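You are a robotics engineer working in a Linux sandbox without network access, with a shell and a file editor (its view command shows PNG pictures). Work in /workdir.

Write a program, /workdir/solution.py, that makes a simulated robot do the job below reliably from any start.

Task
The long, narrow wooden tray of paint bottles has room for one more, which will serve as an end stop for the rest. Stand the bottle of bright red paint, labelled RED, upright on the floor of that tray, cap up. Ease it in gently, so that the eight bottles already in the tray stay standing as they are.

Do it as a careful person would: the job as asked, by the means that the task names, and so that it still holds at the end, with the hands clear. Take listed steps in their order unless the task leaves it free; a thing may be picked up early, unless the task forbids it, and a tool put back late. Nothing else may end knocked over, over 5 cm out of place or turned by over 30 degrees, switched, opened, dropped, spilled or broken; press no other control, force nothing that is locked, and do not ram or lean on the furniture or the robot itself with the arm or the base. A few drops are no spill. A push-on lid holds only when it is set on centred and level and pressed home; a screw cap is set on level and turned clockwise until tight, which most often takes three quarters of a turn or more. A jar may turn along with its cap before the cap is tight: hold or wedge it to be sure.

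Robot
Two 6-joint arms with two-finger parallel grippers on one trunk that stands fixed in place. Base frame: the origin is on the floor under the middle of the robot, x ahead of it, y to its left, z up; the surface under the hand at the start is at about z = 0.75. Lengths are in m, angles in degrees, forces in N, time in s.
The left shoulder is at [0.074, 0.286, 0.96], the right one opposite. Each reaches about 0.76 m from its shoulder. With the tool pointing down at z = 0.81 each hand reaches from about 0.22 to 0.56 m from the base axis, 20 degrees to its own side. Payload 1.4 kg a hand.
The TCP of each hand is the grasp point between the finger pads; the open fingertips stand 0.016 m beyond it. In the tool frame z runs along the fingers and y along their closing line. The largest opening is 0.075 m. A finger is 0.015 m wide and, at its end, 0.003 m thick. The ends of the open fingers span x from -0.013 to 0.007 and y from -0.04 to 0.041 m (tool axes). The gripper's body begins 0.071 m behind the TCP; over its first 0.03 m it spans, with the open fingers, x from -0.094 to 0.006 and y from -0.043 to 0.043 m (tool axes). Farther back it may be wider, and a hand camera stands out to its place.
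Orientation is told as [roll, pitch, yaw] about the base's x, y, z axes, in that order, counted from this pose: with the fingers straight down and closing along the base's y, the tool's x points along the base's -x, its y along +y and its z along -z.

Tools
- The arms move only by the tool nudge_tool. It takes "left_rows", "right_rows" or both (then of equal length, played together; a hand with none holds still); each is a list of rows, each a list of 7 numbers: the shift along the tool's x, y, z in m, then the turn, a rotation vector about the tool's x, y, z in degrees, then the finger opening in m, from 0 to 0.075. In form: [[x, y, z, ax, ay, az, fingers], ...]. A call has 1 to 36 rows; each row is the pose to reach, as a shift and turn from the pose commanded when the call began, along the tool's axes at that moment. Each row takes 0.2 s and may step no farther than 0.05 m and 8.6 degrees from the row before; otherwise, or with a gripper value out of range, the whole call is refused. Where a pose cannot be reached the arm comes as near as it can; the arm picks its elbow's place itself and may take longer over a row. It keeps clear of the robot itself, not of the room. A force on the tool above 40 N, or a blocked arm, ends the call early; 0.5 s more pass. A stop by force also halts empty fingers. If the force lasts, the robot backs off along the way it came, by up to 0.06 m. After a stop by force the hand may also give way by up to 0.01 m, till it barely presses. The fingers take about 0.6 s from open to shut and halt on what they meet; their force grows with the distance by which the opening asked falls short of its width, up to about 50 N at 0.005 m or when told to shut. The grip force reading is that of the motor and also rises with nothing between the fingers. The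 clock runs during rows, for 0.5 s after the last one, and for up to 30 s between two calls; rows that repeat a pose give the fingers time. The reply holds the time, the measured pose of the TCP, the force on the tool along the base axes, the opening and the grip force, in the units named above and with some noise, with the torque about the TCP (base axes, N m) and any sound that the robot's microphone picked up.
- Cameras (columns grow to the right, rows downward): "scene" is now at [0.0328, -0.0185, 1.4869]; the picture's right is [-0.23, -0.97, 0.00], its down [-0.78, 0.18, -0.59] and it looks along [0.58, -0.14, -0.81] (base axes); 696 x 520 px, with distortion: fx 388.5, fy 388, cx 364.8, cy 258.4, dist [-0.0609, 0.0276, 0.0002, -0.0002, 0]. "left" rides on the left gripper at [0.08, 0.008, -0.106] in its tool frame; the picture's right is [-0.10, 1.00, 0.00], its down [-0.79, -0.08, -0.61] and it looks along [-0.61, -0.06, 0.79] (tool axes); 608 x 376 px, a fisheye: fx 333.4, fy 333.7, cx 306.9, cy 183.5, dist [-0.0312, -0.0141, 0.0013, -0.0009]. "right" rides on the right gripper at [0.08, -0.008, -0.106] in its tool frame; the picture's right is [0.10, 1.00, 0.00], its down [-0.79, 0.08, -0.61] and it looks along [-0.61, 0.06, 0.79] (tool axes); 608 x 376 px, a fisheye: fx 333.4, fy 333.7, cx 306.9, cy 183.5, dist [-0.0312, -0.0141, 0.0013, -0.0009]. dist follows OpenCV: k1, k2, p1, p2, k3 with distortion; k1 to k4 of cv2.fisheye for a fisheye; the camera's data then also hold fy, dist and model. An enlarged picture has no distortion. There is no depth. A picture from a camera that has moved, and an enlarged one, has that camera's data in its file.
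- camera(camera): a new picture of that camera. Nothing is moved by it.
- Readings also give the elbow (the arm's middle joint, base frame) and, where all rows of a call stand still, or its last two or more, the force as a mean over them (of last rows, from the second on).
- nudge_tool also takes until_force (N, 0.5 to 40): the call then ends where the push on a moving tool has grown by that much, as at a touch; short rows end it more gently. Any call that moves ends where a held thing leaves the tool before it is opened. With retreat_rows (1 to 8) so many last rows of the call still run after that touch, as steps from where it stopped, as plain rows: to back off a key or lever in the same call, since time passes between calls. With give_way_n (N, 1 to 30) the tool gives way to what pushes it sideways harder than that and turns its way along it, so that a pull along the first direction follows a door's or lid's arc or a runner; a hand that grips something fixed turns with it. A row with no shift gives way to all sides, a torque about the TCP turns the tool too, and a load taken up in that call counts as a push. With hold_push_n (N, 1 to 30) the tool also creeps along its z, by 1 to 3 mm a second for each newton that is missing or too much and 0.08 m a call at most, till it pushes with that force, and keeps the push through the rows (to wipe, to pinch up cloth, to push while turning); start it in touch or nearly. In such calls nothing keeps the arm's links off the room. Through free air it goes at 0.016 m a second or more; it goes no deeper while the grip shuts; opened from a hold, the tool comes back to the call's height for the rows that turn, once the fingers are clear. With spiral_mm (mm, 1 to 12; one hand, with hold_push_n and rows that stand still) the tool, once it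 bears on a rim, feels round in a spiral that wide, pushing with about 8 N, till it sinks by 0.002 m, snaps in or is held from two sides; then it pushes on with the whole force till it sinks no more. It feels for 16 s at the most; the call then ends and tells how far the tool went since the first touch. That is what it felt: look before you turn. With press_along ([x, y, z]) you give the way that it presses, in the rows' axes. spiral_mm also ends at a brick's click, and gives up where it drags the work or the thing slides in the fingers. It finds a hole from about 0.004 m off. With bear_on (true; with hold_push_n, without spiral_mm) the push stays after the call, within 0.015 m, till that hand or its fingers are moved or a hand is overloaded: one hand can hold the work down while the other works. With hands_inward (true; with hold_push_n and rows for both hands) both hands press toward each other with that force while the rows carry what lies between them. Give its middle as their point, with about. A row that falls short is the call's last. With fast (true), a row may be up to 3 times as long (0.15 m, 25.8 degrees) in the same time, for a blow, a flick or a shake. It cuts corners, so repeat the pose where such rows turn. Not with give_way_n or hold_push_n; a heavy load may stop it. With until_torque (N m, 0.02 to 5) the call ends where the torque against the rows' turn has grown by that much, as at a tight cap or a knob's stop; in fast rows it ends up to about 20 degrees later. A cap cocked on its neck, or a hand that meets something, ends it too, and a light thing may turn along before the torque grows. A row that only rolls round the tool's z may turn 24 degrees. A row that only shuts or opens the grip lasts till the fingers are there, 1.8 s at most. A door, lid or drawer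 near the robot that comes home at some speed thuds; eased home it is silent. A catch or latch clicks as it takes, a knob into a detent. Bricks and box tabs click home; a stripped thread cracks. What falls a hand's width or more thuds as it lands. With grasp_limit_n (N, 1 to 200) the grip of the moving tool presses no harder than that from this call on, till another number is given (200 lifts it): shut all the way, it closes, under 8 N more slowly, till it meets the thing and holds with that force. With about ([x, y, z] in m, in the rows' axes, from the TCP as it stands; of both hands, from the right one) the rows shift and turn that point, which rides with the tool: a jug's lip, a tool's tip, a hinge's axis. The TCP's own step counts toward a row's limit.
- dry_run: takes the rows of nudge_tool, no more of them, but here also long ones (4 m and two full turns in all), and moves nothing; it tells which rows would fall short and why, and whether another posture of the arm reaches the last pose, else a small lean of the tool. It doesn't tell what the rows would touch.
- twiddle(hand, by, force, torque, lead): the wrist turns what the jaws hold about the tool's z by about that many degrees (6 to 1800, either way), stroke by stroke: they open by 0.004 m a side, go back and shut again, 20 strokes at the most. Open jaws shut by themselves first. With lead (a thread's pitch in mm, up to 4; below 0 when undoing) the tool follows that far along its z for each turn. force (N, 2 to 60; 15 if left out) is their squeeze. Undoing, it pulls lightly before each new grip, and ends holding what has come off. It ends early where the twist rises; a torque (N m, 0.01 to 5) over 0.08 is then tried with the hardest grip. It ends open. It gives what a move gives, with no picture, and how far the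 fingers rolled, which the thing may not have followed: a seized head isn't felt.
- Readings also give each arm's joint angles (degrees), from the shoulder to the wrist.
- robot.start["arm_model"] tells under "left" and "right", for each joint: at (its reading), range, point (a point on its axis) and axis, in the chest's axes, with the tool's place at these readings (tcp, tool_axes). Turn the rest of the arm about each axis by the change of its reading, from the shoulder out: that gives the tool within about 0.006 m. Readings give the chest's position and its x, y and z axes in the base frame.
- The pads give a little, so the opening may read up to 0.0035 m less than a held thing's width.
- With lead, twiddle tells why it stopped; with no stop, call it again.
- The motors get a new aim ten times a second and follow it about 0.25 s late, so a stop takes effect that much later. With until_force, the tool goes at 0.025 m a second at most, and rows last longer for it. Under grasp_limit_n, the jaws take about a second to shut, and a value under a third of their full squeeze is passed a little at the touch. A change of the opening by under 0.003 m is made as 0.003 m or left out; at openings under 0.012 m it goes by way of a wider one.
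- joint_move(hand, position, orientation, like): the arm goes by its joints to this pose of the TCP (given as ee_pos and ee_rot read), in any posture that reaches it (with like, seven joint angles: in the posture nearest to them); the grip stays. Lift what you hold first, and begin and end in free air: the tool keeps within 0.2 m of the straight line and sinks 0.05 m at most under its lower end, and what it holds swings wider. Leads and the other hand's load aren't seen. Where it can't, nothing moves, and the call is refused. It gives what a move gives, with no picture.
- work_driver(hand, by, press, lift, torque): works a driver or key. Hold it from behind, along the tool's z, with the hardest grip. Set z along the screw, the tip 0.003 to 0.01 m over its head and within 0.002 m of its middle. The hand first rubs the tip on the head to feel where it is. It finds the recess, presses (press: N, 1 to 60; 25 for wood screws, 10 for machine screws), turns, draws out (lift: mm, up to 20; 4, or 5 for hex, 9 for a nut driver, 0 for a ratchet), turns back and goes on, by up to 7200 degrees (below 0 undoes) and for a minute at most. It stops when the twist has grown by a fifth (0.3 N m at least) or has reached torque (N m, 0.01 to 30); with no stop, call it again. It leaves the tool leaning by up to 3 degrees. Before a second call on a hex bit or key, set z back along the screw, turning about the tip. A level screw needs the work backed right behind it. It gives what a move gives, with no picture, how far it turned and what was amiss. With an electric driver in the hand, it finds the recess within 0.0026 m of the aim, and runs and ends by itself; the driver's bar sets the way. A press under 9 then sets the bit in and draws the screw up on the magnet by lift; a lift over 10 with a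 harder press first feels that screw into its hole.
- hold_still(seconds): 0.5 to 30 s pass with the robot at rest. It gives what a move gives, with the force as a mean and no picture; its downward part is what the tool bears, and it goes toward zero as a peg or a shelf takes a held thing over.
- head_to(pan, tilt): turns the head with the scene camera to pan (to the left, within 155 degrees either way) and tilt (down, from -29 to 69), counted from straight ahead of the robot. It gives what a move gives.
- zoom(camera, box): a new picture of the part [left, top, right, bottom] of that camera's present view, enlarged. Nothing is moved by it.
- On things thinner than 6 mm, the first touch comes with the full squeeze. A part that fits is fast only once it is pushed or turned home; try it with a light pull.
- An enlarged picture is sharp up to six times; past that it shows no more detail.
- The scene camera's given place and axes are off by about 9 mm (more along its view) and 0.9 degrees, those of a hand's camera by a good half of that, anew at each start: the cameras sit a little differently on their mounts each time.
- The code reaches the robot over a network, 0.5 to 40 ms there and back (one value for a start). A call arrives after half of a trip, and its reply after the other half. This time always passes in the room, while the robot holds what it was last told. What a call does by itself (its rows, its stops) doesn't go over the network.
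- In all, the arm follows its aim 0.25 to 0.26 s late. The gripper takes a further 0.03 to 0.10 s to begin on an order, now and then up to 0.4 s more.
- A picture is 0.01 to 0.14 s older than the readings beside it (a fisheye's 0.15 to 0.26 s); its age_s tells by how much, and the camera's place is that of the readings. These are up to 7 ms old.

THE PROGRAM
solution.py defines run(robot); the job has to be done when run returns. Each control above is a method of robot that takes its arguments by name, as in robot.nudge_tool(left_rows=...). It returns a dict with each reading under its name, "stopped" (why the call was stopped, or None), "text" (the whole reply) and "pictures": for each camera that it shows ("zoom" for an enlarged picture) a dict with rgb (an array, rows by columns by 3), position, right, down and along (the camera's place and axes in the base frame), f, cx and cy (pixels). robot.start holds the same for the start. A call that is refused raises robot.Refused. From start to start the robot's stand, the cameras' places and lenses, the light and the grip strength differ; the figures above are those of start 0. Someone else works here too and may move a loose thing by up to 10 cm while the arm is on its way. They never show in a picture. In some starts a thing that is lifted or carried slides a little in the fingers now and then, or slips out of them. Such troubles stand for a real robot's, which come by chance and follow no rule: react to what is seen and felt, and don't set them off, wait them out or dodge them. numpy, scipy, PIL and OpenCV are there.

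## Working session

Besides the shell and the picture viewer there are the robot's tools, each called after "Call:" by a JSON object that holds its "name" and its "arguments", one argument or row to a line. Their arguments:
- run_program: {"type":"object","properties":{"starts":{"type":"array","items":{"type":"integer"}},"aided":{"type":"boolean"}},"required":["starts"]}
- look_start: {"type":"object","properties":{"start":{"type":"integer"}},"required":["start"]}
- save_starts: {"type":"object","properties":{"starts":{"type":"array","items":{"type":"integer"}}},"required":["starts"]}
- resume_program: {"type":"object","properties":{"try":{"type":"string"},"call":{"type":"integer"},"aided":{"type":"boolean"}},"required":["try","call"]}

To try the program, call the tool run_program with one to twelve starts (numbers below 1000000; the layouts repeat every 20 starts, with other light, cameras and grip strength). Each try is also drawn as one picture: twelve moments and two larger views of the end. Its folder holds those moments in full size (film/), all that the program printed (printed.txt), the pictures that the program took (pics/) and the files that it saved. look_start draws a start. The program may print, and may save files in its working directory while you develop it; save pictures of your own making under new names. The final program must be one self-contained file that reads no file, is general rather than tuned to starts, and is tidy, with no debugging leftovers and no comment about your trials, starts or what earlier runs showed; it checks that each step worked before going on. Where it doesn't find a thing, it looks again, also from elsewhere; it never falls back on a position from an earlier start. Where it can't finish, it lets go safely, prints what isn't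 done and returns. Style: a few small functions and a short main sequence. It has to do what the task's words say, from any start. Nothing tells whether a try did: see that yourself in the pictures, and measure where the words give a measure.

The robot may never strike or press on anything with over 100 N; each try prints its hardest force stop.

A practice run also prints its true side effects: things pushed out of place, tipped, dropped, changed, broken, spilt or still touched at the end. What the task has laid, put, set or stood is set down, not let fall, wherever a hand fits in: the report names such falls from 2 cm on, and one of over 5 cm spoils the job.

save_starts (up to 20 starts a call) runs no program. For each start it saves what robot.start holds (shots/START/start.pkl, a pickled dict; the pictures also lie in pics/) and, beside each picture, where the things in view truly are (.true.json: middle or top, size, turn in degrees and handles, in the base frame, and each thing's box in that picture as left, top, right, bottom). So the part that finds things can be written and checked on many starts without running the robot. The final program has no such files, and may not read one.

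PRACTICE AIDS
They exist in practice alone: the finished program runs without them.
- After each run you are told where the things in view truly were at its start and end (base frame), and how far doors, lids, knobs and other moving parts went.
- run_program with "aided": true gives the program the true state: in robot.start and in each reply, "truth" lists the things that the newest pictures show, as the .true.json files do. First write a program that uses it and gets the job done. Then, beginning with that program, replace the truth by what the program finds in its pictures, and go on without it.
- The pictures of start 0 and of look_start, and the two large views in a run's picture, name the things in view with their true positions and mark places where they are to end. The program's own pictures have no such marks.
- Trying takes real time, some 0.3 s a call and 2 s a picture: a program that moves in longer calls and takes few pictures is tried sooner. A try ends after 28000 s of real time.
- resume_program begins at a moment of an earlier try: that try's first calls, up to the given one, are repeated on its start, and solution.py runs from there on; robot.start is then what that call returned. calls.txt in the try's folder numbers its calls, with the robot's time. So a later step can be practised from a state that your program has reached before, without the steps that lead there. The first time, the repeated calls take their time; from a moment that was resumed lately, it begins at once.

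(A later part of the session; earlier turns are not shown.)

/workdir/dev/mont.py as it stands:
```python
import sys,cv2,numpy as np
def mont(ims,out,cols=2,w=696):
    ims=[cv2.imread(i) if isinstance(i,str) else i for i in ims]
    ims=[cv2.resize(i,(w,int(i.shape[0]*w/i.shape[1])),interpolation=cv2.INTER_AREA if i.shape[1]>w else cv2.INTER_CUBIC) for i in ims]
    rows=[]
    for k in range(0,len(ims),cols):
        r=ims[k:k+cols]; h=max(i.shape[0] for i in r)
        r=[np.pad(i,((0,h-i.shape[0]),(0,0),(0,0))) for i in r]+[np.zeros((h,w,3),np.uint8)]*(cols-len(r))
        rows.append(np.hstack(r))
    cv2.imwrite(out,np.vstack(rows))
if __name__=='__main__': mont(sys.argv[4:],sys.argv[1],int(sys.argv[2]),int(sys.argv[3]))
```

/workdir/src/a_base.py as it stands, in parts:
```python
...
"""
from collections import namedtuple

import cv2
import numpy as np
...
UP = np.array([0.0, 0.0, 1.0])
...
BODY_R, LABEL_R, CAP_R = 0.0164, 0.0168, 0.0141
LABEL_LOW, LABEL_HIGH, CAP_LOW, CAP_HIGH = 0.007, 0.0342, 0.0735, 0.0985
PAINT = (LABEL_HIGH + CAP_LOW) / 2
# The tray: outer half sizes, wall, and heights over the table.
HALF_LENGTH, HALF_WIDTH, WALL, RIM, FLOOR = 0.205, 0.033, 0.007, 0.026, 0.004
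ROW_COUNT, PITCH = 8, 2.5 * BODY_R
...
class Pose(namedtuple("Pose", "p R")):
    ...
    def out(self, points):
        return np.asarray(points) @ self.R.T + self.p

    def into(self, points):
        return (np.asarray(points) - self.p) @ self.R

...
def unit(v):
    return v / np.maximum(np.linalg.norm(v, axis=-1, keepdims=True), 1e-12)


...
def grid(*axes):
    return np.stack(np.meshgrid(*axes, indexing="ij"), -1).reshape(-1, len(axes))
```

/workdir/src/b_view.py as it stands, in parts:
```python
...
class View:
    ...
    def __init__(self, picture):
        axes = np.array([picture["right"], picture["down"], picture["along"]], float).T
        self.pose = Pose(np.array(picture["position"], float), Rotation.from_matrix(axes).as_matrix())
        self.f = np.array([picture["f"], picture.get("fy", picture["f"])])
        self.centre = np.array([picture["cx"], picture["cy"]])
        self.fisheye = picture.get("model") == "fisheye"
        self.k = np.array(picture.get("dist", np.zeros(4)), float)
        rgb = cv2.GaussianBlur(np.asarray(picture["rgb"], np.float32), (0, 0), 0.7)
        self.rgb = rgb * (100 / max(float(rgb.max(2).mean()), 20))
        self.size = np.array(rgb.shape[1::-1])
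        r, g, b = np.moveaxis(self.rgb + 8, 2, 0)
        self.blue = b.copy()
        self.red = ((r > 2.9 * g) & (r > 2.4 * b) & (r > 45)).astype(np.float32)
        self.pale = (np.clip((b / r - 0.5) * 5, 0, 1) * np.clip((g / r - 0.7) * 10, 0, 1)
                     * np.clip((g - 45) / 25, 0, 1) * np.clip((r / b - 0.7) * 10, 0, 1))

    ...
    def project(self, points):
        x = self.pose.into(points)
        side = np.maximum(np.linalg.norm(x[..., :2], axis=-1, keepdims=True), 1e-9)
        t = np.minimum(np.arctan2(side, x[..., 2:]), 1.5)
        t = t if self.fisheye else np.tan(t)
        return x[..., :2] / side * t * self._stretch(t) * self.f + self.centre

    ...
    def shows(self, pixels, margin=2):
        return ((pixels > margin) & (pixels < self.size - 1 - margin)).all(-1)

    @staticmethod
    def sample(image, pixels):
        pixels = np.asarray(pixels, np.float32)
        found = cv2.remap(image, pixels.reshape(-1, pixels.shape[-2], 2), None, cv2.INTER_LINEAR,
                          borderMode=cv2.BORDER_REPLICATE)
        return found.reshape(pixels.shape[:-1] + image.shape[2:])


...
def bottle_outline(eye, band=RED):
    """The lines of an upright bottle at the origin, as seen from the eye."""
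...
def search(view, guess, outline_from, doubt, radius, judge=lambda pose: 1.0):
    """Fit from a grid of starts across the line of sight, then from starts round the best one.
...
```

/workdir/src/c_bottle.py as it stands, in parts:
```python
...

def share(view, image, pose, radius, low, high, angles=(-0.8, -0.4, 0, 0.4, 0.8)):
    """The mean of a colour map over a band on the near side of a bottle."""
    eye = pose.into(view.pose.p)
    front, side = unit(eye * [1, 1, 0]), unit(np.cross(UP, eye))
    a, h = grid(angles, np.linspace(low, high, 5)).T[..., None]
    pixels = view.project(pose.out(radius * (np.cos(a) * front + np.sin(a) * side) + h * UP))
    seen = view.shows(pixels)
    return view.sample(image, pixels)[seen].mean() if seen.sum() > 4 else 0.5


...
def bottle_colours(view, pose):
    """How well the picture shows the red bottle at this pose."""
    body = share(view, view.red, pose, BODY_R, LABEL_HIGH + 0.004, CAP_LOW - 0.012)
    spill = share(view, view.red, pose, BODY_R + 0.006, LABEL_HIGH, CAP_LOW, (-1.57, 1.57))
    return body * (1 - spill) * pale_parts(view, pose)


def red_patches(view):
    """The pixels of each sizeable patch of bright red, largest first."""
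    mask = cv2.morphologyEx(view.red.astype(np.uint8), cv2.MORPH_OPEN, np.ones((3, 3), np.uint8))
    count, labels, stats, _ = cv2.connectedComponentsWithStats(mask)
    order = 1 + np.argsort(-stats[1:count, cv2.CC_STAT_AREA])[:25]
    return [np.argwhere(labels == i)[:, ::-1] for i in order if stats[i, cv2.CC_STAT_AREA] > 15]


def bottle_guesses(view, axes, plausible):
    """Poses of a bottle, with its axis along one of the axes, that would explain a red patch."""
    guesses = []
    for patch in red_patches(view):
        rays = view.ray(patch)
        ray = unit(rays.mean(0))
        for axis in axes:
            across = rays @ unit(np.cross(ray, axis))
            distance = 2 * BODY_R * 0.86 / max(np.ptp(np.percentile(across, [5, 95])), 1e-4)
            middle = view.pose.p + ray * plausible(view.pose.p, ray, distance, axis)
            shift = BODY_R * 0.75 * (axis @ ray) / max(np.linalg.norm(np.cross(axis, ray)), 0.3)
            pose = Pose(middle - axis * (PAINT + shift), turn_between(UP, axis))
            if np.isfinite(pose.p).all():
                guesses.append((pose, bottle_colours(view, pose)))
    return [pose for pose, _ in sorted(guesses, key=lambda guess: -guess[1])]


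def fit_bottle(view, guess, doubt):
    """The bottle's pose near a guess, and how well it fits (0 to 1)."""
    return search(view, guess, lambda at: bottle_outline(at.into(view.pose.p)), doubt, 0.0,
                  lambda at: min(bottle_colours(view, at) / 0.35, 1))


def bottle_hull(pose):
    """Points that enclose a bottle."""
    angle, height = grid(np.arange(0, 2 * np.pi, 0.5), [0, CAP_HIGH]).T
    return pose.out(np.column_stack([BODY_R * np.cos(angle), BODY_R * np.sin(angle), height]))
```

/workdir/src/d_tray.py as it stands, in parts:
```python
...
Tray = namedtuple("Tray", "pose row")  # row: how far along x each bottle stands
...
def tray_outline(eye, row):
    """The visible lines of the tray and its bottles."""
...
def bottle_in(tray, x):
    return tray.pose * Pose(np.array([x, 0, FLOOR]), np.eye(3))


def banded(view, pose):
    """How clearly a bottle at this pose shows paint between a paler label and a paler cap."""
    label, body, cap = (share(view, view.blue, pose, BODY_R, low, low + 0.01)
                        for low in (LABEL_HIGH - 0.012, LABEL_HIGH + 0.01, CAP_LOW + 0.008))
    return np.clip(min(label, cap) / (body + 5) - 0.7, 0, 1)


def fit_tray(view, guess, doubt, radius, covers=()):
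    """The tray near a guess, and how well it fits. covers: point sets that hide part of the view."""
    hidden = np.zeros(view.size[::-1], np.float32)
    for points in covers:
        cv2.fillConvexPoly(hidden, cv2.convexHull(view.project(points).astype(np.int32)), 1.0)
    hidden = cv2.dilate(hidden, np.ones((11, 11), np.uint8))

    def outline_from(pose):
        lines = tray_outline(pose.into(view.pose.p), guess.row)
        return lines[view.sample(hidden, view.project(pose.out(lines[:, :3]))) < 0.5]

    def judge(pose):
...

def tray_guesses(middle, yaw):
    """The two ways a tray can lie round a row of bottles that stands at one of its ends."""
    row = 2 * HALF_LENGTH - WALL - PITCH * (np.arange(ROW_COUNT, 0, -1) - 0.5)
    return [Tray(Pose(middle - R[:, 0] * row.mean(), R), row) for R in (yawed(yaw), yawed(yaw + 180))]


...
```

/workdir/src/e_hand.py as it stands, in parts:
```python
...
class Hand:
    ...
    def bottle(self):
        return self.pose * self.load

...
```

```bash
cd /workdir && grep -v "truth red" runs/007_start20/dbg.txt | cut -c1-200 | tail -60; nproc; free -g
```

```text
[43] right t 35.7 at [478.7 -74.1 829.1] err [-0.7 -0.9  0.4] rot [-0.2, -43.2, 28.5] gap 0.0284 44.9 
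   [44] sight_bottle [0.51, 0.51] [474.6 -76.3 779.1] axis [ 0.7 -0.1] tcp in bottle [ 3.9  1.5 50. ] load axis -0.6 43.8
   [44] fit_tray 0.57 [340.4  60.6 743.8] moved [-7.1 -6.8  0.6] yaw 48.1 tilt 2.8
   hop from [ -13.6 -190.4   39.5]
[45] right t 38.1 at [469.  -42.5 826.3] err [-0.2 -1.6 -1.3] rot [-0.1, -42.9, 32.4] gap 0.0284 44.4 
   [46] sight_bottle [0.55, 0.55] [464.1 -45.1 776.7] axis [1.3 0.2] tcp in bottle [ 4.4  1.3 49.8] load axis -0.6 44.1
   [46] fit_tray 0.52 [341.6  57.6 745.3] moved [ 1.1 -2.8  1.5] yaw 48.3 tilt 3.0
   hop from [   3.5 -158.8   36. ]
[47] right t 40.4 at [458.3  -8.1 830.7] err [1.  1.6 2.4] rot [0.1, -43.0, 36.3] gap 0.0284 44.8 
   [48] sight_bottle [0.56, 0.57] [453.6 -11.6 780.7] axis [1.5 0.3] tcp in bottle [ 3.4  3.3 50.1] load axis -0.6 44.4
   [48] fit_tray 0.51 [344.8  55.3 745. ] moved [ 3.1 -2.3 -0.5] yaw 48.4 tilt 2.9
   hop from [  20.5 -125.    39.3]
[49] right t 43.5 at [444.4  23.8 829. ] err [-0.  -0.5 -0.4] rot [0.3, -43.1, 40.0] gap 0.0284 45.0 
   [50] sight_bottle [0.55, 0.55] [440.   20.1 779.2] axis [1.5 0.3] tcp in bottle [ 3.1  3.4 49.9] load axis -0.5 44.4
   [50] fit_tray 0.48 [347.8  55.  745.3] moved [ 2.9 -0.1  0.5] yaw 48.6 tilt 2.7
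   hop from [ 33.3 -91.6  37. ]
[51] right t 46.1 at [437.3  42.8 830.4] err [-1.   0.4  0.4] rot [-0.2, -42.9, 42.3] gap 0.0284 44.7 
   [52] sight_bottle [0.54, 0.53] [432.7  38.2 781. ] axis [1.6 0.9] tcp in bottle [ 3.3  3.7 49.6] load axis -0.6 44.7
   [52] fit_tray 0.47 [349.5  53.6 746. ] moved [ 1.4 -1.1  0.6] yaw 49.0 tilt 2.6
== ease_in
   hop from [ 41.3 -72.4  37.8]
[53] right t 49.6 at [414.4  68.4 830.8] err [1.8 0.4 0.3] rot [0.0, -42.3, 46.3] gap 0.0284 44.9 
   [54] sight_bottle [0.5, 0.5] [409.8  62.9 781.3] axis [2.2 1.6] tcp in bottle [ 2.7  4.1 49.8] load axis -0.5 45.0
   [54] fit_tray 0.59 [352.1  54.3 747.1] moved [2.4 0.8 1.1] yaw 49.2 tilt 2.6
   hop from [ 42.7 -37.6  36.6]
[55] right t 51.2 at [387.8  91.9 831.3] err [-0.2  0.2 -1. ] rot [0.4, -42.3, 49.6] gap 0.0284 44.9 
   [56] sight_bottle [0.52, 0.51] [383.4  85.8 781.6] axis [2.3 1.8] tcp in bottle [ 2.7  4.4 50. ] load axis -0.3 45.2
   [56] fit_tray 0.44 [352.7  53.7 746.4] moved [ 0.9 -0.8 -0.7] yaw 48.8 tilt 2.6
   hop from [42.7 -1.5 37.1]
[57] right t 52.3 at [388.3  93.8 826. ] err [2.8 1.7 4.7] rot [0.4, -42.9, 50.0] gap 0.0284 45.1 
   [58] sight_bottle [0.5, 0.5] [384.1  88.3 776.2] axis [1.8 1.4] tcp in bottle [ 2.6  4.3 50. ] load axis -0.2 45.1
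   [58] fit_tray 0.5 [353.5  54.7 746.2] moved [ 1.   0.8 -0.2] yaw 48.5 tilt 2.6
   hop from [44.1 -0.3 32. ]
[59] right t 53.4 at [385.9  91.7 814.3] err [-0.9 -0.9 -1.7] rot [0.6, -42.2, 49.9] gap 0.0284 44.9 
   [60] sight_bottle [0.47, 0.47] [381.6  86.1 764.8] axis [2.3 1.6] tcp in bottle [ 2.3  4.2 49.8] load axis -0.3 44.9
   [60] fit_tray 0.55 [354.   55.4 746.2] moved [0.5 0.6 0.1] yaw 48.4 tilt 2.6
   hop from [40.5  0.  20.4]
[61] right t 54.5 at [387.2  93.6 805.3] err [0.2 0.5 1. ] rot [0.6, -42.9, 49.9] gap 0.0284 44.8 
   [62] sight_bottle [0.43, 0.43] [383.4  89.  755.6] axis [1.7 0.8] tcp in bottle [ 2.3  3.9 49.9] load axis -0.3 44.6
   [62] fit_tray 0.43 [354.   55.9 747. ] moved [0.1 0.4 0.8] yaw 48.3 tilt 2.6
== touch_down
[63] right t 55.7 at [387.4  93.7 801. ] err [ 0.2  0.1 -0.3] rot [0.6, -42.9, 49.8] gap 0.0284 44.9 
[64] right t 56.4 at [387.4  94.4 798.3] err [0.2 0.8 1.3] rot [0.6, -43.1, 49.9] gap 0.0284 45.4 
[65] right t 57.1 at [388.4  94.7 798.1] err [1.2 1.1 3.8] rot [0.6, -43.3, 49.8] gap 0.0284 44.7 
[66] right t 57.9 at [389.3  96.4 797.8] err [2.1 2.8 3.7] rot [0.7, -43.9, 49.8] gap 0.0284 44.9 
   [67] sight_bottle [0.46, 0.46] [383.9  89.3 748.1] axis [2.5 2. ] tcp in bottle [ 3.2  5.3 50.1] load axis -0.2 47.1
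   [67] fit_tray 0.41 [353.8  55.3 746.8] moved [ 0.  -0.7 -0.3] yaw 48.0 tilt 2.8
== withdraw
[68] right t 59.4 at [388.8  95.9 795.8] err [-0.5 -0.5 -2. ] rot [0.5, -43.6, 50.0] gap 0.0552 0.1 
[69] right t 61.2 at [354.7  52.3 844.6] err [ 0.8 -0.9 -9.1] rot [0.7, -42.6, 49.9] gap 0.0552 0.0 
== withdraw
[70] right t 62.9 at [322.1  10.4 904.1] err [1.5 0.1 0.6] rot [0.6, -42.8, 50.0] gap 0.0552 0.0 
[71] left t 63.7 at [ 240.   480.3 1021.6] err [-0.   0.3  1.6] rot [-0.4, -0.2, 39.9] gap 0.075 0.2 
[72] right t 64.8 at [319.1   6.9 973.1] err [-3.  -3.5 -6.9] rot [0.8, -41.6, 49.9] gap 0.075 0.0 
[73] right t 68.8 at [ 239.2 -476.4 1021.4] err [-0.8  3.6  1.4] rot [1.1, 0.0, -39.8] gap 0.075 0.1 
== find_tray
   [76] fit_tray 0.52 [346.   69.9 758.8] moved [ 0.6  0.6 -1.4] yaw 44.9 tilt 0.7
   [76] row_stands True
== find_bottle
   [79] find_bottle [0.71] [381.7 102.2 762.8] axis [-1.9 -0.4] in tray [48.2 -2.3  3.5]
2
               total        used        free      shared  buff/cache   available
Mem:               3           0           3           0           0           3
Swap:              0           0           0
```

```bash
cd /workdir && ls runs/007_start25/pics | tr '\n' ' '; ls runs/007_start22/pics | tr '\n' ' ' | cut -c1-900; grep -v "truth red" runs/007_start25/dbg.txt | cut -c1-190 | sed -n '78,135p'
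```

```text
000_left.json 000_left.png 000_right.json 000_right.png 000_scene.json 000_scene.png 007_scene.json 007_scene.png 008_zoom.json 008_zoom.png 010_scene.json 010_scene.png 011_zoom.json 011_zoom.png 013_scene.json 013_scene.png 014_zoom.json 014_zoom.png 017_right.json 017_right.png 018_right.json 018_right.png 021_right.json 021_right.png 023_right.json 023_right.png 026_right.json 026_right.png 032_right.json 032_right.png 034_right.json 034_right.png 036_right.json 036_right.png 039_right.json 039_right.png 041_right.json 041_right.png 043_right.json 043_right.png 045_right.json 045_right.png 048_right.json 048_right.png 050_right.json 050_right.png 052_right.json 052_right.png 054_right.json 054_right.png 057_right.json 057_right.png 059_right.json 059_right.png 062_right.json 062_right.png 064_right.json 064_right.png 067_right.json 067_right.png 069_right.json 069_right.png 071_right.json 071_right.png 073_right.json 073_right.png 075_right.json 075_right.png 078_right.json 078_right.png 095_scene.json 095_scene.png 096_zoom.json 096_zoom.png 098_scene.json 098_scene.png 099_zoom.json 099_zoom.png 103_right.json 103_right.png 104_right.json 104_right.png 107_right.json 107_right.png 109_right.json 109_right.png 112_right.json 112_right.png 117_right.json 117_right.png 120_right.json 120_right.png 122_right.json 122_right.png 125_right.json 125_right.png 127_right.json 127_right.png 129_right.json 129_right.png 131_right.json 131_right.png 133_right.json 133_right.png 136_right.json 136_right.png 140_right.json 140_right.png 150_scene.json 150_scene.png 151_zoom.json 151_zoom.png 152_zoom.json 152_zoom.png 154_scene.json 154_scene.png 156_scene.json 156_scene.png 158_scene.json 158_scene.png 159_zoom.json 159_zoom.png 162_right.json 162_right.png 163_right.json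 163_right.png 166_right.json 166_right.png 168_right.json 168_right.png 170_right.json 170_right.png 175_right.json 175_right.png 178_right.json 178_right.png 194_scene.json 194_scene.png 195_zoom.json 195_zoom.png 197_scene.json 197_scene.png 198_zoom.json 198_zoom.png 000_left.json 000_left.png 000_right.json 000_right.png 000_scene.json 000_scene.png 006_scene.json 006_scene.png 007_zoom.json 007_zoom.png 009_scene.json 009_scene.png 010_zoom.json 010_zoom.png 013_right.json 013_right.png 014_right.json 014_right.png 017_right.json 017_right.png 020_right.json 020_right.png 022_right.json 022_right.png 026_right.json 026_right.png 028_right.json 028_right.png 030_right.json 030_right.png 032_right.json 032_right.png 035_right.json 035_right.png 037_right.json 037_right.png 039_right.json 039_right.png 041_right.json 041_right.png 044_right.json 044_right.png 046_right.json 046_right.png 048_right.json 048_right.png 050_right.json 050_right.png 053_right.json 053_right.png 055_right.json 055_right.png 057_right.json 057_right.png 060_right.json 060_right.png 062_right.json 062_right.png 064_right.json 064_right.png 067_right.json 067_right.png 069_rig
[58] right t 50.3 at [446.8 172.8 830.5] err [1.8 0.1 2. ] rot [0.8, -43.5, 50.3] gap 0.0293 54.3 
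   [59] sight_bottle [0.48, 0.48] [443.6 173.3 783.3] axis [3.3 0.1] tcp in bottle [ 0.4 -0.6 47.3] load axis -2.0 45.7
   [59] fit_tray 0.61 [380.6 169.  748.1] moved [-1.5 -1.3 -0.5] yaw 44.2 tilt 3.7
   hop from [ 46.6 -39.   39.2]
[60] right t 51.8 at [419.  194.6 827.7] err [-1.7 -1.  -1.6] rot [1.6, -43.4, 53.0] gap 0.0293 53.8 
   [61] sight_bottle [0.45, 0.46] [415.6 195.8 780.5] axis [ 3.9 -0.2] tcp in bottle [ 0.1 -1.1 47.4] load axis -2.2 45.6
   [61] fit_tray 0.47 [380.3 167.1 748. ] moved [-0.4 -1.8 -0.1] yaw 44.3 tilt 3.7
   hop from [43.9 -2.5 34.6]
[62] right t 52.9 at [416.6 198.6 823.8] err [1.9 2.7 6.1] rot [1.6, -43.9, 53.5] gap 0.0293 53.9 
   [63] sight_bottle [0.48, 0.48] [413.6 199.4 776.5] axis [ 3.6 -0.3] tcp in bottle [ 0.  -0.6 47.4] load axis -1.9 45.8
   [63] fit_tray 0.49 [380.  166.5 745.9] moved [-0.3 -0.5 -2.2] yaw 44.2 tilt 3.8
   hop from [45.6  1.7 32.7]
[64] right t 54.0 at [413.4 194.9 812.3] err [-1.  -0.9 -1.5] rot [1.6, -43.7, 53.5] gap 0.0293 53.8 
   [65] sight_bottle [0.48, 0.48] [410.7 196.2 765. ] axis [ 3.5 -0.6] tcp in bottle [-0.2 -0.9 47.4] load axis -2.1 45.3
   [65] fit_tray 0.47 [381.1 165.5 746.2] moved [ 1.2 -1.1  0.3] yaw 44.1 tilt 3.9
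   hop from [41.7  2.5 20.7]
[66] right t 55.1 at [411.7 192.3 795.9] err [-3.7 -2.1 -6.4] rot [1.5, -42.4, 53.7] gap 0.0293 53.8 
== put_aside
   hop from [34.8 -2.3  1.5]
[71] right t 58.8 at [410.  191.6 815.9] err [ -1.   -1.  -16.5] rot [0.6, -41.7, 54.3] gap 0.0293 53.4 
   hop from [31.4 -1.2 21.4]
[72] right t 59.8 at [411.2 193.  837.1] err [2.1 2.1 4.6] rot [0.1, -43.6, 54.9] gap 0.0293 54.1 
   hop from [33.9 -0.  42.7]
[73] right t 60.9 at [435.9 172.9 835.6] err [-3.4  0.8  3.2] rot [-0.1, -43.0, 51.9] gap 0.0293 53.2 
   hop from [ 37.4 -31.8  42.8]
[74] right t 62.0 at [462.8 151.4 835.3] err [-0.5  0.4  4.5] rot [-0.2, -43.1, 48.7] gap 0.0293 54.2 
== touch_down
[75] right t 62.7 at [464.3 152.8 836.2] err [1.5 1.4 4.9] rot [-0.3, -43.6, 48.7] gap 0.0293 54.0 
[76] right t 63.4 at [464.3 153.  835.7] err [1.5 1.6 3.5] rot [-0.1, -43.7, 48.5] gap 0.0293 53.7 
== withdraw
[77] right t 64.6 at [466.  153.3 836. ] err [1.7 0.3 0.3] rot [0.0, -44.1, 48.5] gap 0.0554 0.2 
[78] right t 66.3 at [431.1 113.2 886.5] err [ 2.   1.6 -7. ] rot [-0.1, -44.2, 48.5] gap 0.0554 0.1 
[79] left t 67.0 at [ 241.6  479.9 1021.5] err [ 1.6 -0.1  1.5] rot [-0.1, -0.4, 39.9] gap 0.0751 0.1 
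[80] right t 68.3 at [429.6 112.2 973.4] err [-1.5 -1.  -6.6] rot [0.0, -43.1, 48.3] gap 0.0751 0.0 
[81] right t 73.0 at [ 238.  -477.9 1021.8] err [-2.   2.1  1.8] rot [1.3, -0.6, -40.2] gap 0.0751 0.0 
== find_tray
   [84] fit_tray 0.65 [368.6 182.6 757.1] moved [-0.   0.3 -0.2] yaw 44.9 tilt 1.3
   [84] row_stands True
== find_bottle
   [87] find_bottle [0.27, 0.28, 0.26, 0.28, 0.49, 0.0] [462.4 170.7 761.1] axis [-1.  -0.8] in tray [ 58.1 -74.5   6.1]
== pick_up
[88] right t 81.2 at [383.2  73.9 993.1] err [-0.4 -4.9  2.1] rot [0.6, -21.8, 48.9] gap 0.0751 0.1 
[89] right t 82.5 at [394.8  94.3 890.1] err [ -1.8   0.3 -10.9] rot [0.7, -41.3, 49.1] gap 0.0751 0.0 
   mount [-0.3  1.8  0.3] [-0.3  0.2  0.1]
   [91] sight_bottle [0.0, 0.79] [474.8 151.4 737.3] axis [ 2.6 -1.2] tcp in bottle [-86.8 -54.  150.2] load axis -2.2 42.1
[92] right t 84.5 at [436.9 104.7 833.9] err [-1.2 -0.1 11.7] rot [-0.8, -43.8, 50.3] gap 0.0751 0.0 
[93] right t 85.2 at [437.7 104.5 821.5] err [-0.4 -0.3 -0.7] rot [-0.7, -43.1, 50.0] gap 0.0751 0.1 
   [94] sight_bottle [0.72, 0.72] [480.3 153.5 737.3] axis [ 2.7 -1.7] tcp in bottle [-46.5 -46.5  83.6] load axis -3.7 43.5
[95] right t 86.5 at [465.4 132.4 805.6] err [2.3 3.2 3.4] rot [0.2, -43.8, 49.6] gap 0.0751 0.1 
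   [96] sight_bottle [0.58, 0.58] [482.7 155.4 739.5] axis [ 2.4 -2.1] tcp in bottle [-20.  -20.6  66.1] load axis -3.0 43.8
[97] right t 87.8 at [484.2 154.  789.2] err [-0.6  0.4 -0.2] rot [0.5, -42.9, 49.1] gap 0.0751 0.0 
   [98] sight_bottle [0.53, 0.53] [480.  155.1 742.4] axis [ 3.9 -0.4] tcp in bottle [ 1.  -0.7 47. ] load axis -2.9 45.1
[99] right t 88.7 at [484.6 154.5 789.9] err [ 1.2 -0.2 -2.4] rot [0.3, -43.0, 49.3] gap 0.0751 0.1 
[100] right t 89.4 at [483.2 154.5 790.1] err [-0.2 -0.2 -2.2] rot [0.1, -42.8, 49.4] gap 0.0751 0.1 
[101] right t 90.3 at [483.2 154.  790.2] err [-0.2 -0.7 -2.1] rot [0.0, -42.7, 49.5] gap 0.0751 0.1 
[102] right t 91.6 at [482.9 153.3 790.3] err [-0.3 -0.7  0.1] rot [0.1, -42.4, 49.3] gap 0.0299 54.0 
   [103] sight_bottle [0.46, 0.39] [480.  152.5 745. ] axis [ 2.6 -1.2] tcp in bottle [ 0.9  1.7 45.4] load axis -2.6 43.2
== carry
```

```bash
cd /workdir && python3 dev/mont.py /tmp/a.png 2 760 runs/007_start25/pics/064_right.png runs/007_start25/pics/067_right.png runs/007_start25/pics/069_right.png $(ls runs/007_start20/pics/*_right.png | tail -1) $(ls runs/007_start21/pics/*_zoom.png | sed -n 3p) $(ls runs/007_start22/pics/*_zoom.png | sed -n 3p)
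```

```text
(no output)
```

View /tmp/a.png

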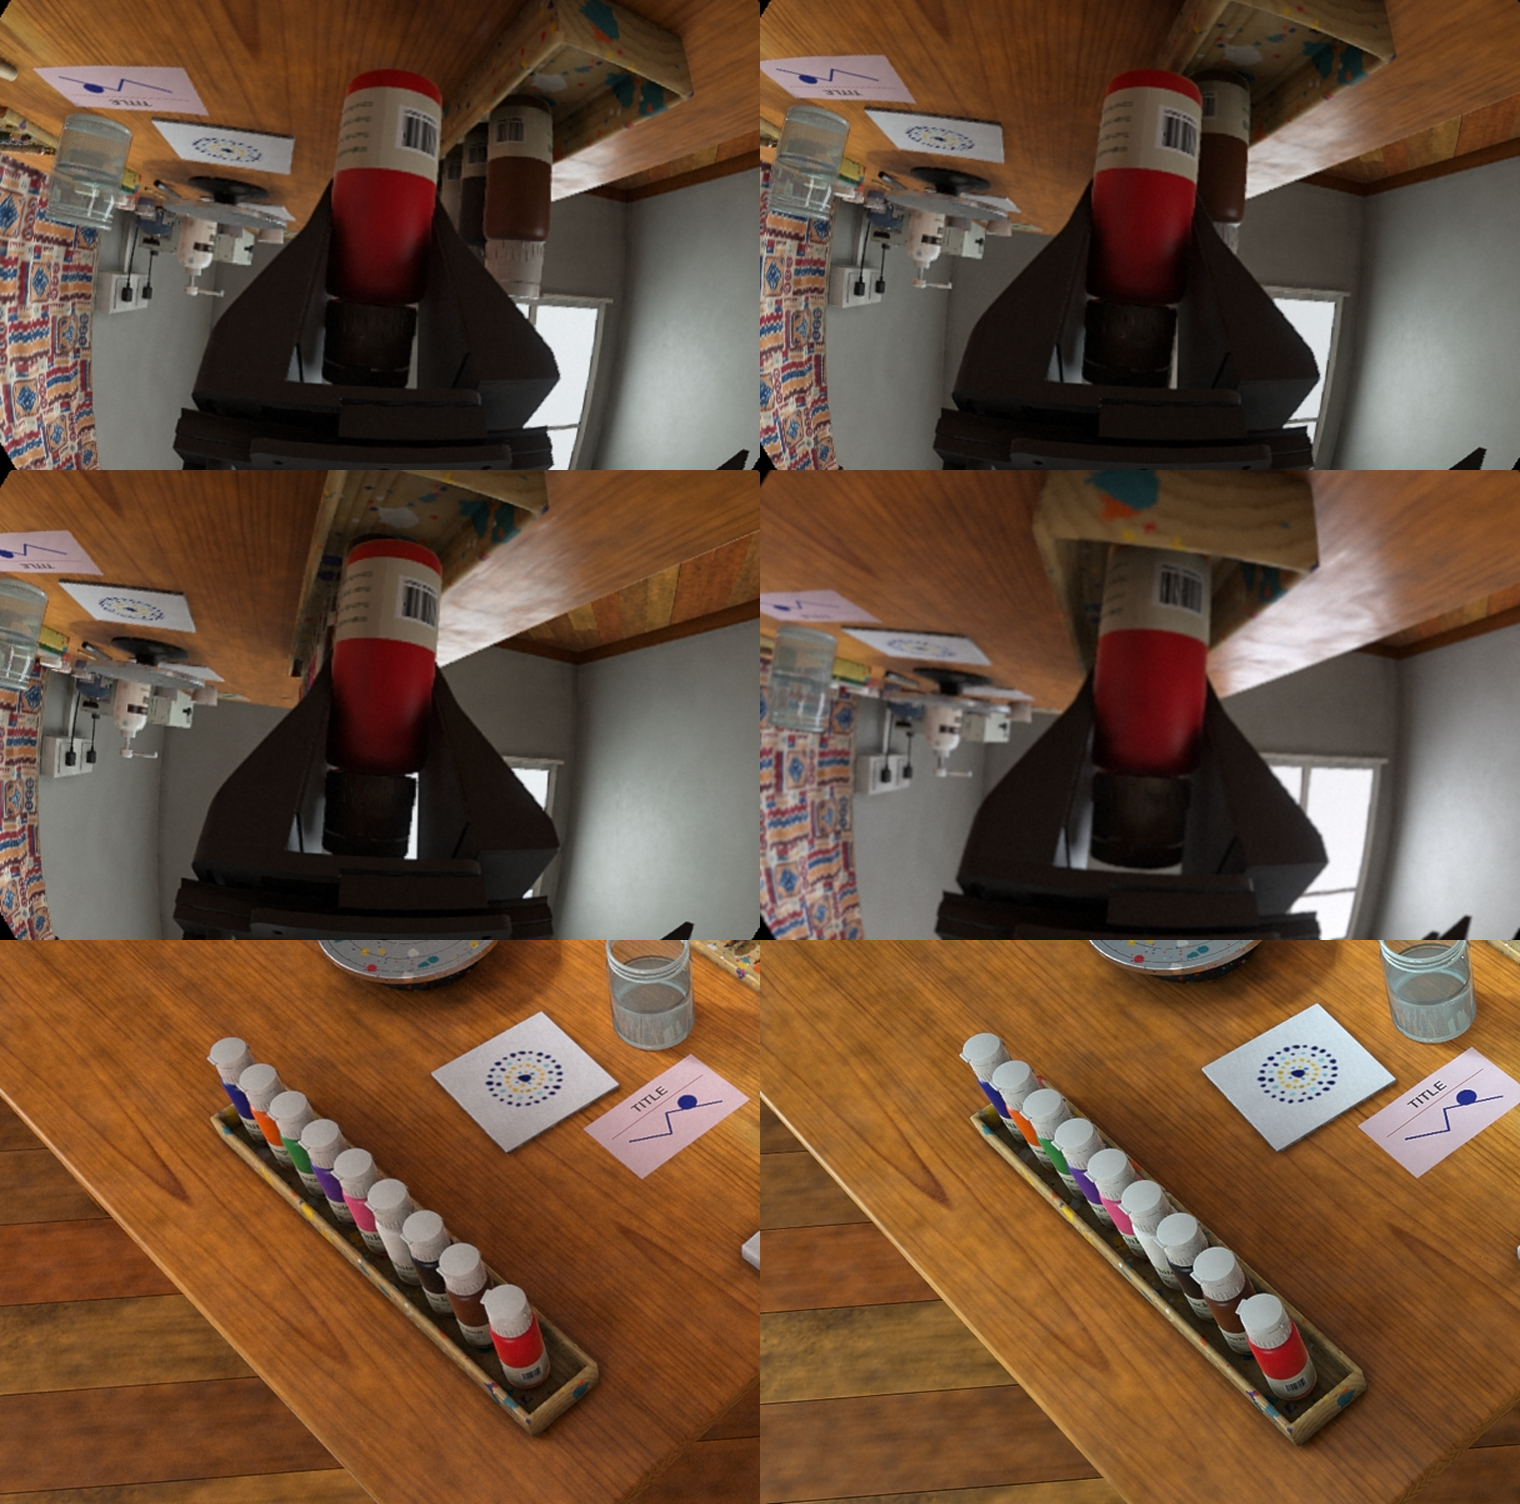

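```bash
cd /workdir && cp -r src src_v7 && python3 - <<'E'
import re
def sub(f,a,b):
    s=open(f).read(); assert s.count(a)==1,(f,a,s.count(a)); open(f,'w').write(s.replace(a,b))
sub('src/a_base.py','from collections import namedtuple\n','from collections import namedtuple\nfrom copy import copy\n')
f='src/b_view.py'
sub(f,'''        self.size = np.array(rgb.shape[1::-1])
''','''        self.size = np.array(rgb.shape[1::-1])
        self.hidden = np.zeros(rgb.shape[:2], np.float32)
''')
sub(f,'''        return ((pixels > margin) & (pixels < self.size - 1 - margin)).all(-1)
''','''        inside = ((pixels > margin) & (pixels < self.size - 1 - margin)).all(-1)
        return inside & (self.sample(self.hidden, pixels) < 0.5)

    def without(self, covers):
        """The same view, blind to what lies behind these sets of points."""
        view, hidden = copy(self), self.hidden.copy()
        for points in covers:
            cv2.fillConvexPoly(hidden, cv2.convexHull(self.project(points).astype(np.int32)), 1.0)
        view.hidden = cv2.dilate(hidden, np.ones((7, 7), np.uint8))
        return view
''')
f='src/c_bottle.py'
s=open(f).read()
a=s.index('def share('); b=s.index('def red_patches')
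s=s[:a]+'''def share(view, image, pose, band, radius=BODY_R, angles=(-0.8, -0.4, 0, 0.4, 0.8), unseen=0.5):
    """The mean of a colour map over a band of heights on the near side of a bottle."""
    eye = pose.into(view.pose.p)
    front, side = unit(eye * [1, 1, 0]), unit(np.cross(UP, eye))
    a, h = grid(angles, np.linspace(*band, 5)).T[..., None]
    pixels = view.project(pose.out(radius * (np.cos(a) * front + np.sin(a) * side) + h * UP))
    seen = view.shows(pixels)
    return view.sample(image, pixels)[seen].mean() if seen.sum() > 4 else unseen


def redness(view, pose):
    """How well the picture shows red just where a bottle at this pose has it."""
    beside = share(view, view.red, pose, BODY, BODY_R + 0.006, (-1.57, 1.57))
    return share(view, view.red, pose, BODY) * (1 - beside) * (1 - share(view, view.red, pose, LABEL))


def likeness(view, pose):
    """How well the picture shows red paint, a pale label and a pale cap on a bottle at this pose."""
    label, cap = share(view, view.pale, pose, LABEL), share(view, view.pale, pose, CAP, CAP_R)
    return redness(view, pose) * (min(1.5 * label, 1) + cap) / 2


'''+s[b:]
s=s.replace('bottle_colours(view, pose)))','likeness(view, pose)))')
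a=s.index('def fit_bottle'); b=s.index('def bottle_hull')
s=s[:a]+'''def fit_bottle(view, guess, doubt, colours):
    """The bottle's pose near a guess, and how well its outline and its colours fit (0 to 1)."""
    return search(view, guess, lambda at: bottle_outline(at.into(view.pose.p)), doubt, 0.0,
                  lambda at: min(colours(view, at) / 0.35, 1))


'''+s[b:]
open(f,'w').write(s)
sub('src/a_base.py','''PAINT = (LABEL_HIGH + CAP_LOW) / 2
''','''PAINT = (LABEL_HIGH + CAP_LOW) / 2
LABEL, BODY, CAP = (0.015, 0.031), (0.039, 0.062), (0.079, 0.095)  # bands of one colour
''')
f='src/d_tray.py'
s=open(f).read()
a=s.index('def banded'); b=s.index('def tray_guesses')
s=s[:a]+'''def banded(view, pose):
    """How clearly a bottle at this pose shows paint between a paler label and a paler cap."""
    label, body, cap = (share(view, view.blue, pose, band, unseen=unseen)
                        for band, unseen in ((LABEL, np.inf), (BODY, 20), (CAP, 0)))
    return np.clip(min(label, cap) / (body + 5) - 0.7, 0, 1)


def fit_tray(view, guess, doubt, radius):
    """The tray within a radius of a guess, and how well it fits (0 to 1)."""
    def judge(pose):
        return banded(view, bottle_in(Tray(pose, guess.row), guess.row[0])) if radius else 1.0

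    pose, quality = search(view, guess.pose, lambda at: tray_outline(at.into(view.pose.p), guess.row),
                           doubt, radius, judge)
    return Tray(pose, guess.row), quality


'''+s[b:]
open(f,'w').write(s)
E
cat dev/t8.py | head -50; cat dev/t9.py | head -40
```

```text
exec(open('/workdir/dev/vt.py').read())
np.set_printoptions(precision=1)
I=Pose(np.zeros(3),np.eye(3)); sp=np.array([.005,.004,.004,.006,.006,.006])
def hand_cover(gap):
    f=np.vstack([FINGER+[0,gap/2,0],[[0.006,0.05,-0.07],[-0.06,0.05,-0.07]]])
    return np.vstack([f,f*[1,-1,1]])
def bottle_cover():
    a=np.arange(0,6.28,.5); return np.array([[BODY_R*np.cos(t),BODY_R*np.sin(t),h] for t in a for h in (0,CAP_HIGH)])
ims=[]
for s in (1,3,4,5,6,7,8,9):
    D=load(f'runs/005_start{s}')
    v=View(D[0]['pic']); sc,mid,yaw=find_row(v); z=View(D[2]['pic'])
    F=[fit_tray(z,g,[.012,.012,.006,.012,.012,.03],.02) for g in tray_guesses(mid,yaw)]
    tr0,q0=max(F,key=lambda f:f[1])
    tr0=Tray(Pose(tr0.pose.p*[1,1,0]+UP*TABLE,yawed(heading_of(tr0.pose.R[:,0]))),tr0.row)
    d=D[4]; v=View(d['pic']); v.pose=toolpose(d['o']).inverse()*v.pose
    f,q=search(v,I,lambda p:finger_outline(.075),sp,.011)
    iv=[i for i,d in enumerate(D) if d['cam']=='right' and d['kind']=='zoom'][0]
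    br=np.array(D[0]['T']['brown paint bottle']['centre']); tt=Pose(br-[0,0,.047]-yawed(45)[:,0]*.0955,yawed(45))
    tr=tr0; print('start',s,[round(float(x[1]),2) for x in F],f.p*1000,round(q,2))
    for k in (iv-5,iv-4,iv-3,iv-2,iv-1,iv+2,iv+4,iv+8):
        d=D[k]; T=toolpose(d['o']); v=View(d['pic']); v.pose=T*f.inverse()*T.inverse()*v.pose
        t=time.time()
        g=bottle_guesses(v,[UP],lambda o,r,dist,a:dist)[0][1]; b,qb=fit_bottle(v,g,np.array([.015,.015,.015,.1,.1,.1]))
        cov=[T.out(hand_cover(.029)),b.out(bottle_cover())]
        if k<iv: new,q=fit_tray(v,tr0,[.02,.02,.015,.05,.05,.05],.03,cov)
        else: new,q=fit_tray(v,tr,[.003,.002,.0015,.005,.005,.008],0,cov)
        tr=new
        est=tr.pose.into(b.out([0,0,.043])); tru=tt.into(d['T']['red paint bottle']['centre'])
        H=T.inverse()*b
        print('  ',k-iv,round(float(q),2),round(float(qb),2),'err',(est-tru)*1000,'tray',(tr.pose.out([.05,0,0])-tt.out([.05,0,0]))*1000,np.degrees(turn_vector(tr.pose.R@tt.R.T)),'H',H.p*1000,'tilt',np.degrees(tr.pose.R.T@b.R[:,2])[:2],d['T']['red paint bottle']['tilt'],round(time.time()-t,1))
exec(open('/workdir/dev/vt.py').read())
np.set_printoptions(precision=2)
I=Pose(np.zeros(3),np.eye(3)); sp=np.array([.005,.004,.004,.006,.006,.006])
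def hand_cover(gap):
    f=np.vstack([FINGER+[0,gap/2,0],[[0.006,0.05,-0.07],[-0.06,0.05,-0.07]]])
    return np.vstack([f,f*[1,-1,1]])
def bottle_cover():
    a=np.arange(0,6.28,.5); return np.array([[BODY_R*np.cos(t),BODY_R*np.sin(t),h] for t in a for h in (0,CAP_HIGH)])
def parts(v,tr):
    p=bottle_in(tr,tr.row[0])
    return np.array([share(v, v.blue, p, BODY_R, low, low + 0.01) for low in (LABEL_HIGH - 0.012, LABEL_HIGH + 0.01, CAP_LOW + 0.008)]).round()
ims=[]
for s in (1,3,4,5,6,7,8,9):
    D=load(f'runs/005_start{s}')
    v=View(D[0]['pic']); sc,mid,yaw=find_row(v); z=View(D[2]['pic'])
    F=[fit_tray(z,g,[.012,.012,.006,.012,.012,.03],.02) for g in tray_guesses(mid,yaw)]
    tr0,q0=max(F,key=lambda f:f[1]); print('start',s,[round(float(x[1]),2) for x in F],[parts(z,x[0]) for x in F])
    tr0=Tray(Pose(tr0.pose.p*[1,1,0]+UP*TABLE,yawed(heading_of(tr0.pose.R[:,0]))),tr0.row)
    d=D[4]; v=View(d['pic']); v.pose=toolpose(d['o']).inverse()*v.pose
    f,q=search(v,I,lambda p:finger_outline(.075),sp,.011)
    iv=[i for i,d in enumerate(D) if d['cam']=='right' and d['kind']=='zoom'][0]
    br=np.array(D[0]['T']['brown paint bottle']['centre']); tt=Pose(br-[0,0,.047]-yawed(45)[:,0]*.0955,yawed(45))
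    for k in (iv-5,iv-2,iv-1):
        d=D[k]; T=toolpose(d['o']); v=View(d['pic']); v.pose=T*f.inverse()*T.inverse()*v.pose
        g=bottle_guesses(v,[UP],lambda o,r,dist,a:dist)[0][1]; b,qb=fit_bottle(v,g,np.array([.015,.015,.015,.1,.1,.1]))
        cov=[T.out(hand_cover(.029)),b.out(bottle_cover())]
        o=[]
        for sh in ([0,0,0],[.06,.06,0],[-.06,.06,0],[-.05,-.05,0]):
            tr,q=fit_tray(v,Tray(tr0.pose.shifted(sh),tr0.row),[.02,.02,.015,.05,.05,.05],.03,cov)
            est=tr.pose.into(b.out([0,0,.043])); tru=tt.into(d['T']['red paint bottle']['centre'])
            o+=[round(float(q),2),int(np.linalg.norm(est-tru)*1000),parts(v,tr),'|']
        print('  ',k-iv,*o)
        if k!=iv-2: ims+=[d['pic']['rgb'][...,::-1].copy(),cv2.cvtColor((v.pale*255).astype(np.uint8),cv2.COLOR_GRAY2BGR)]
mont(ims,'/tmp/a.png',4,450)
```

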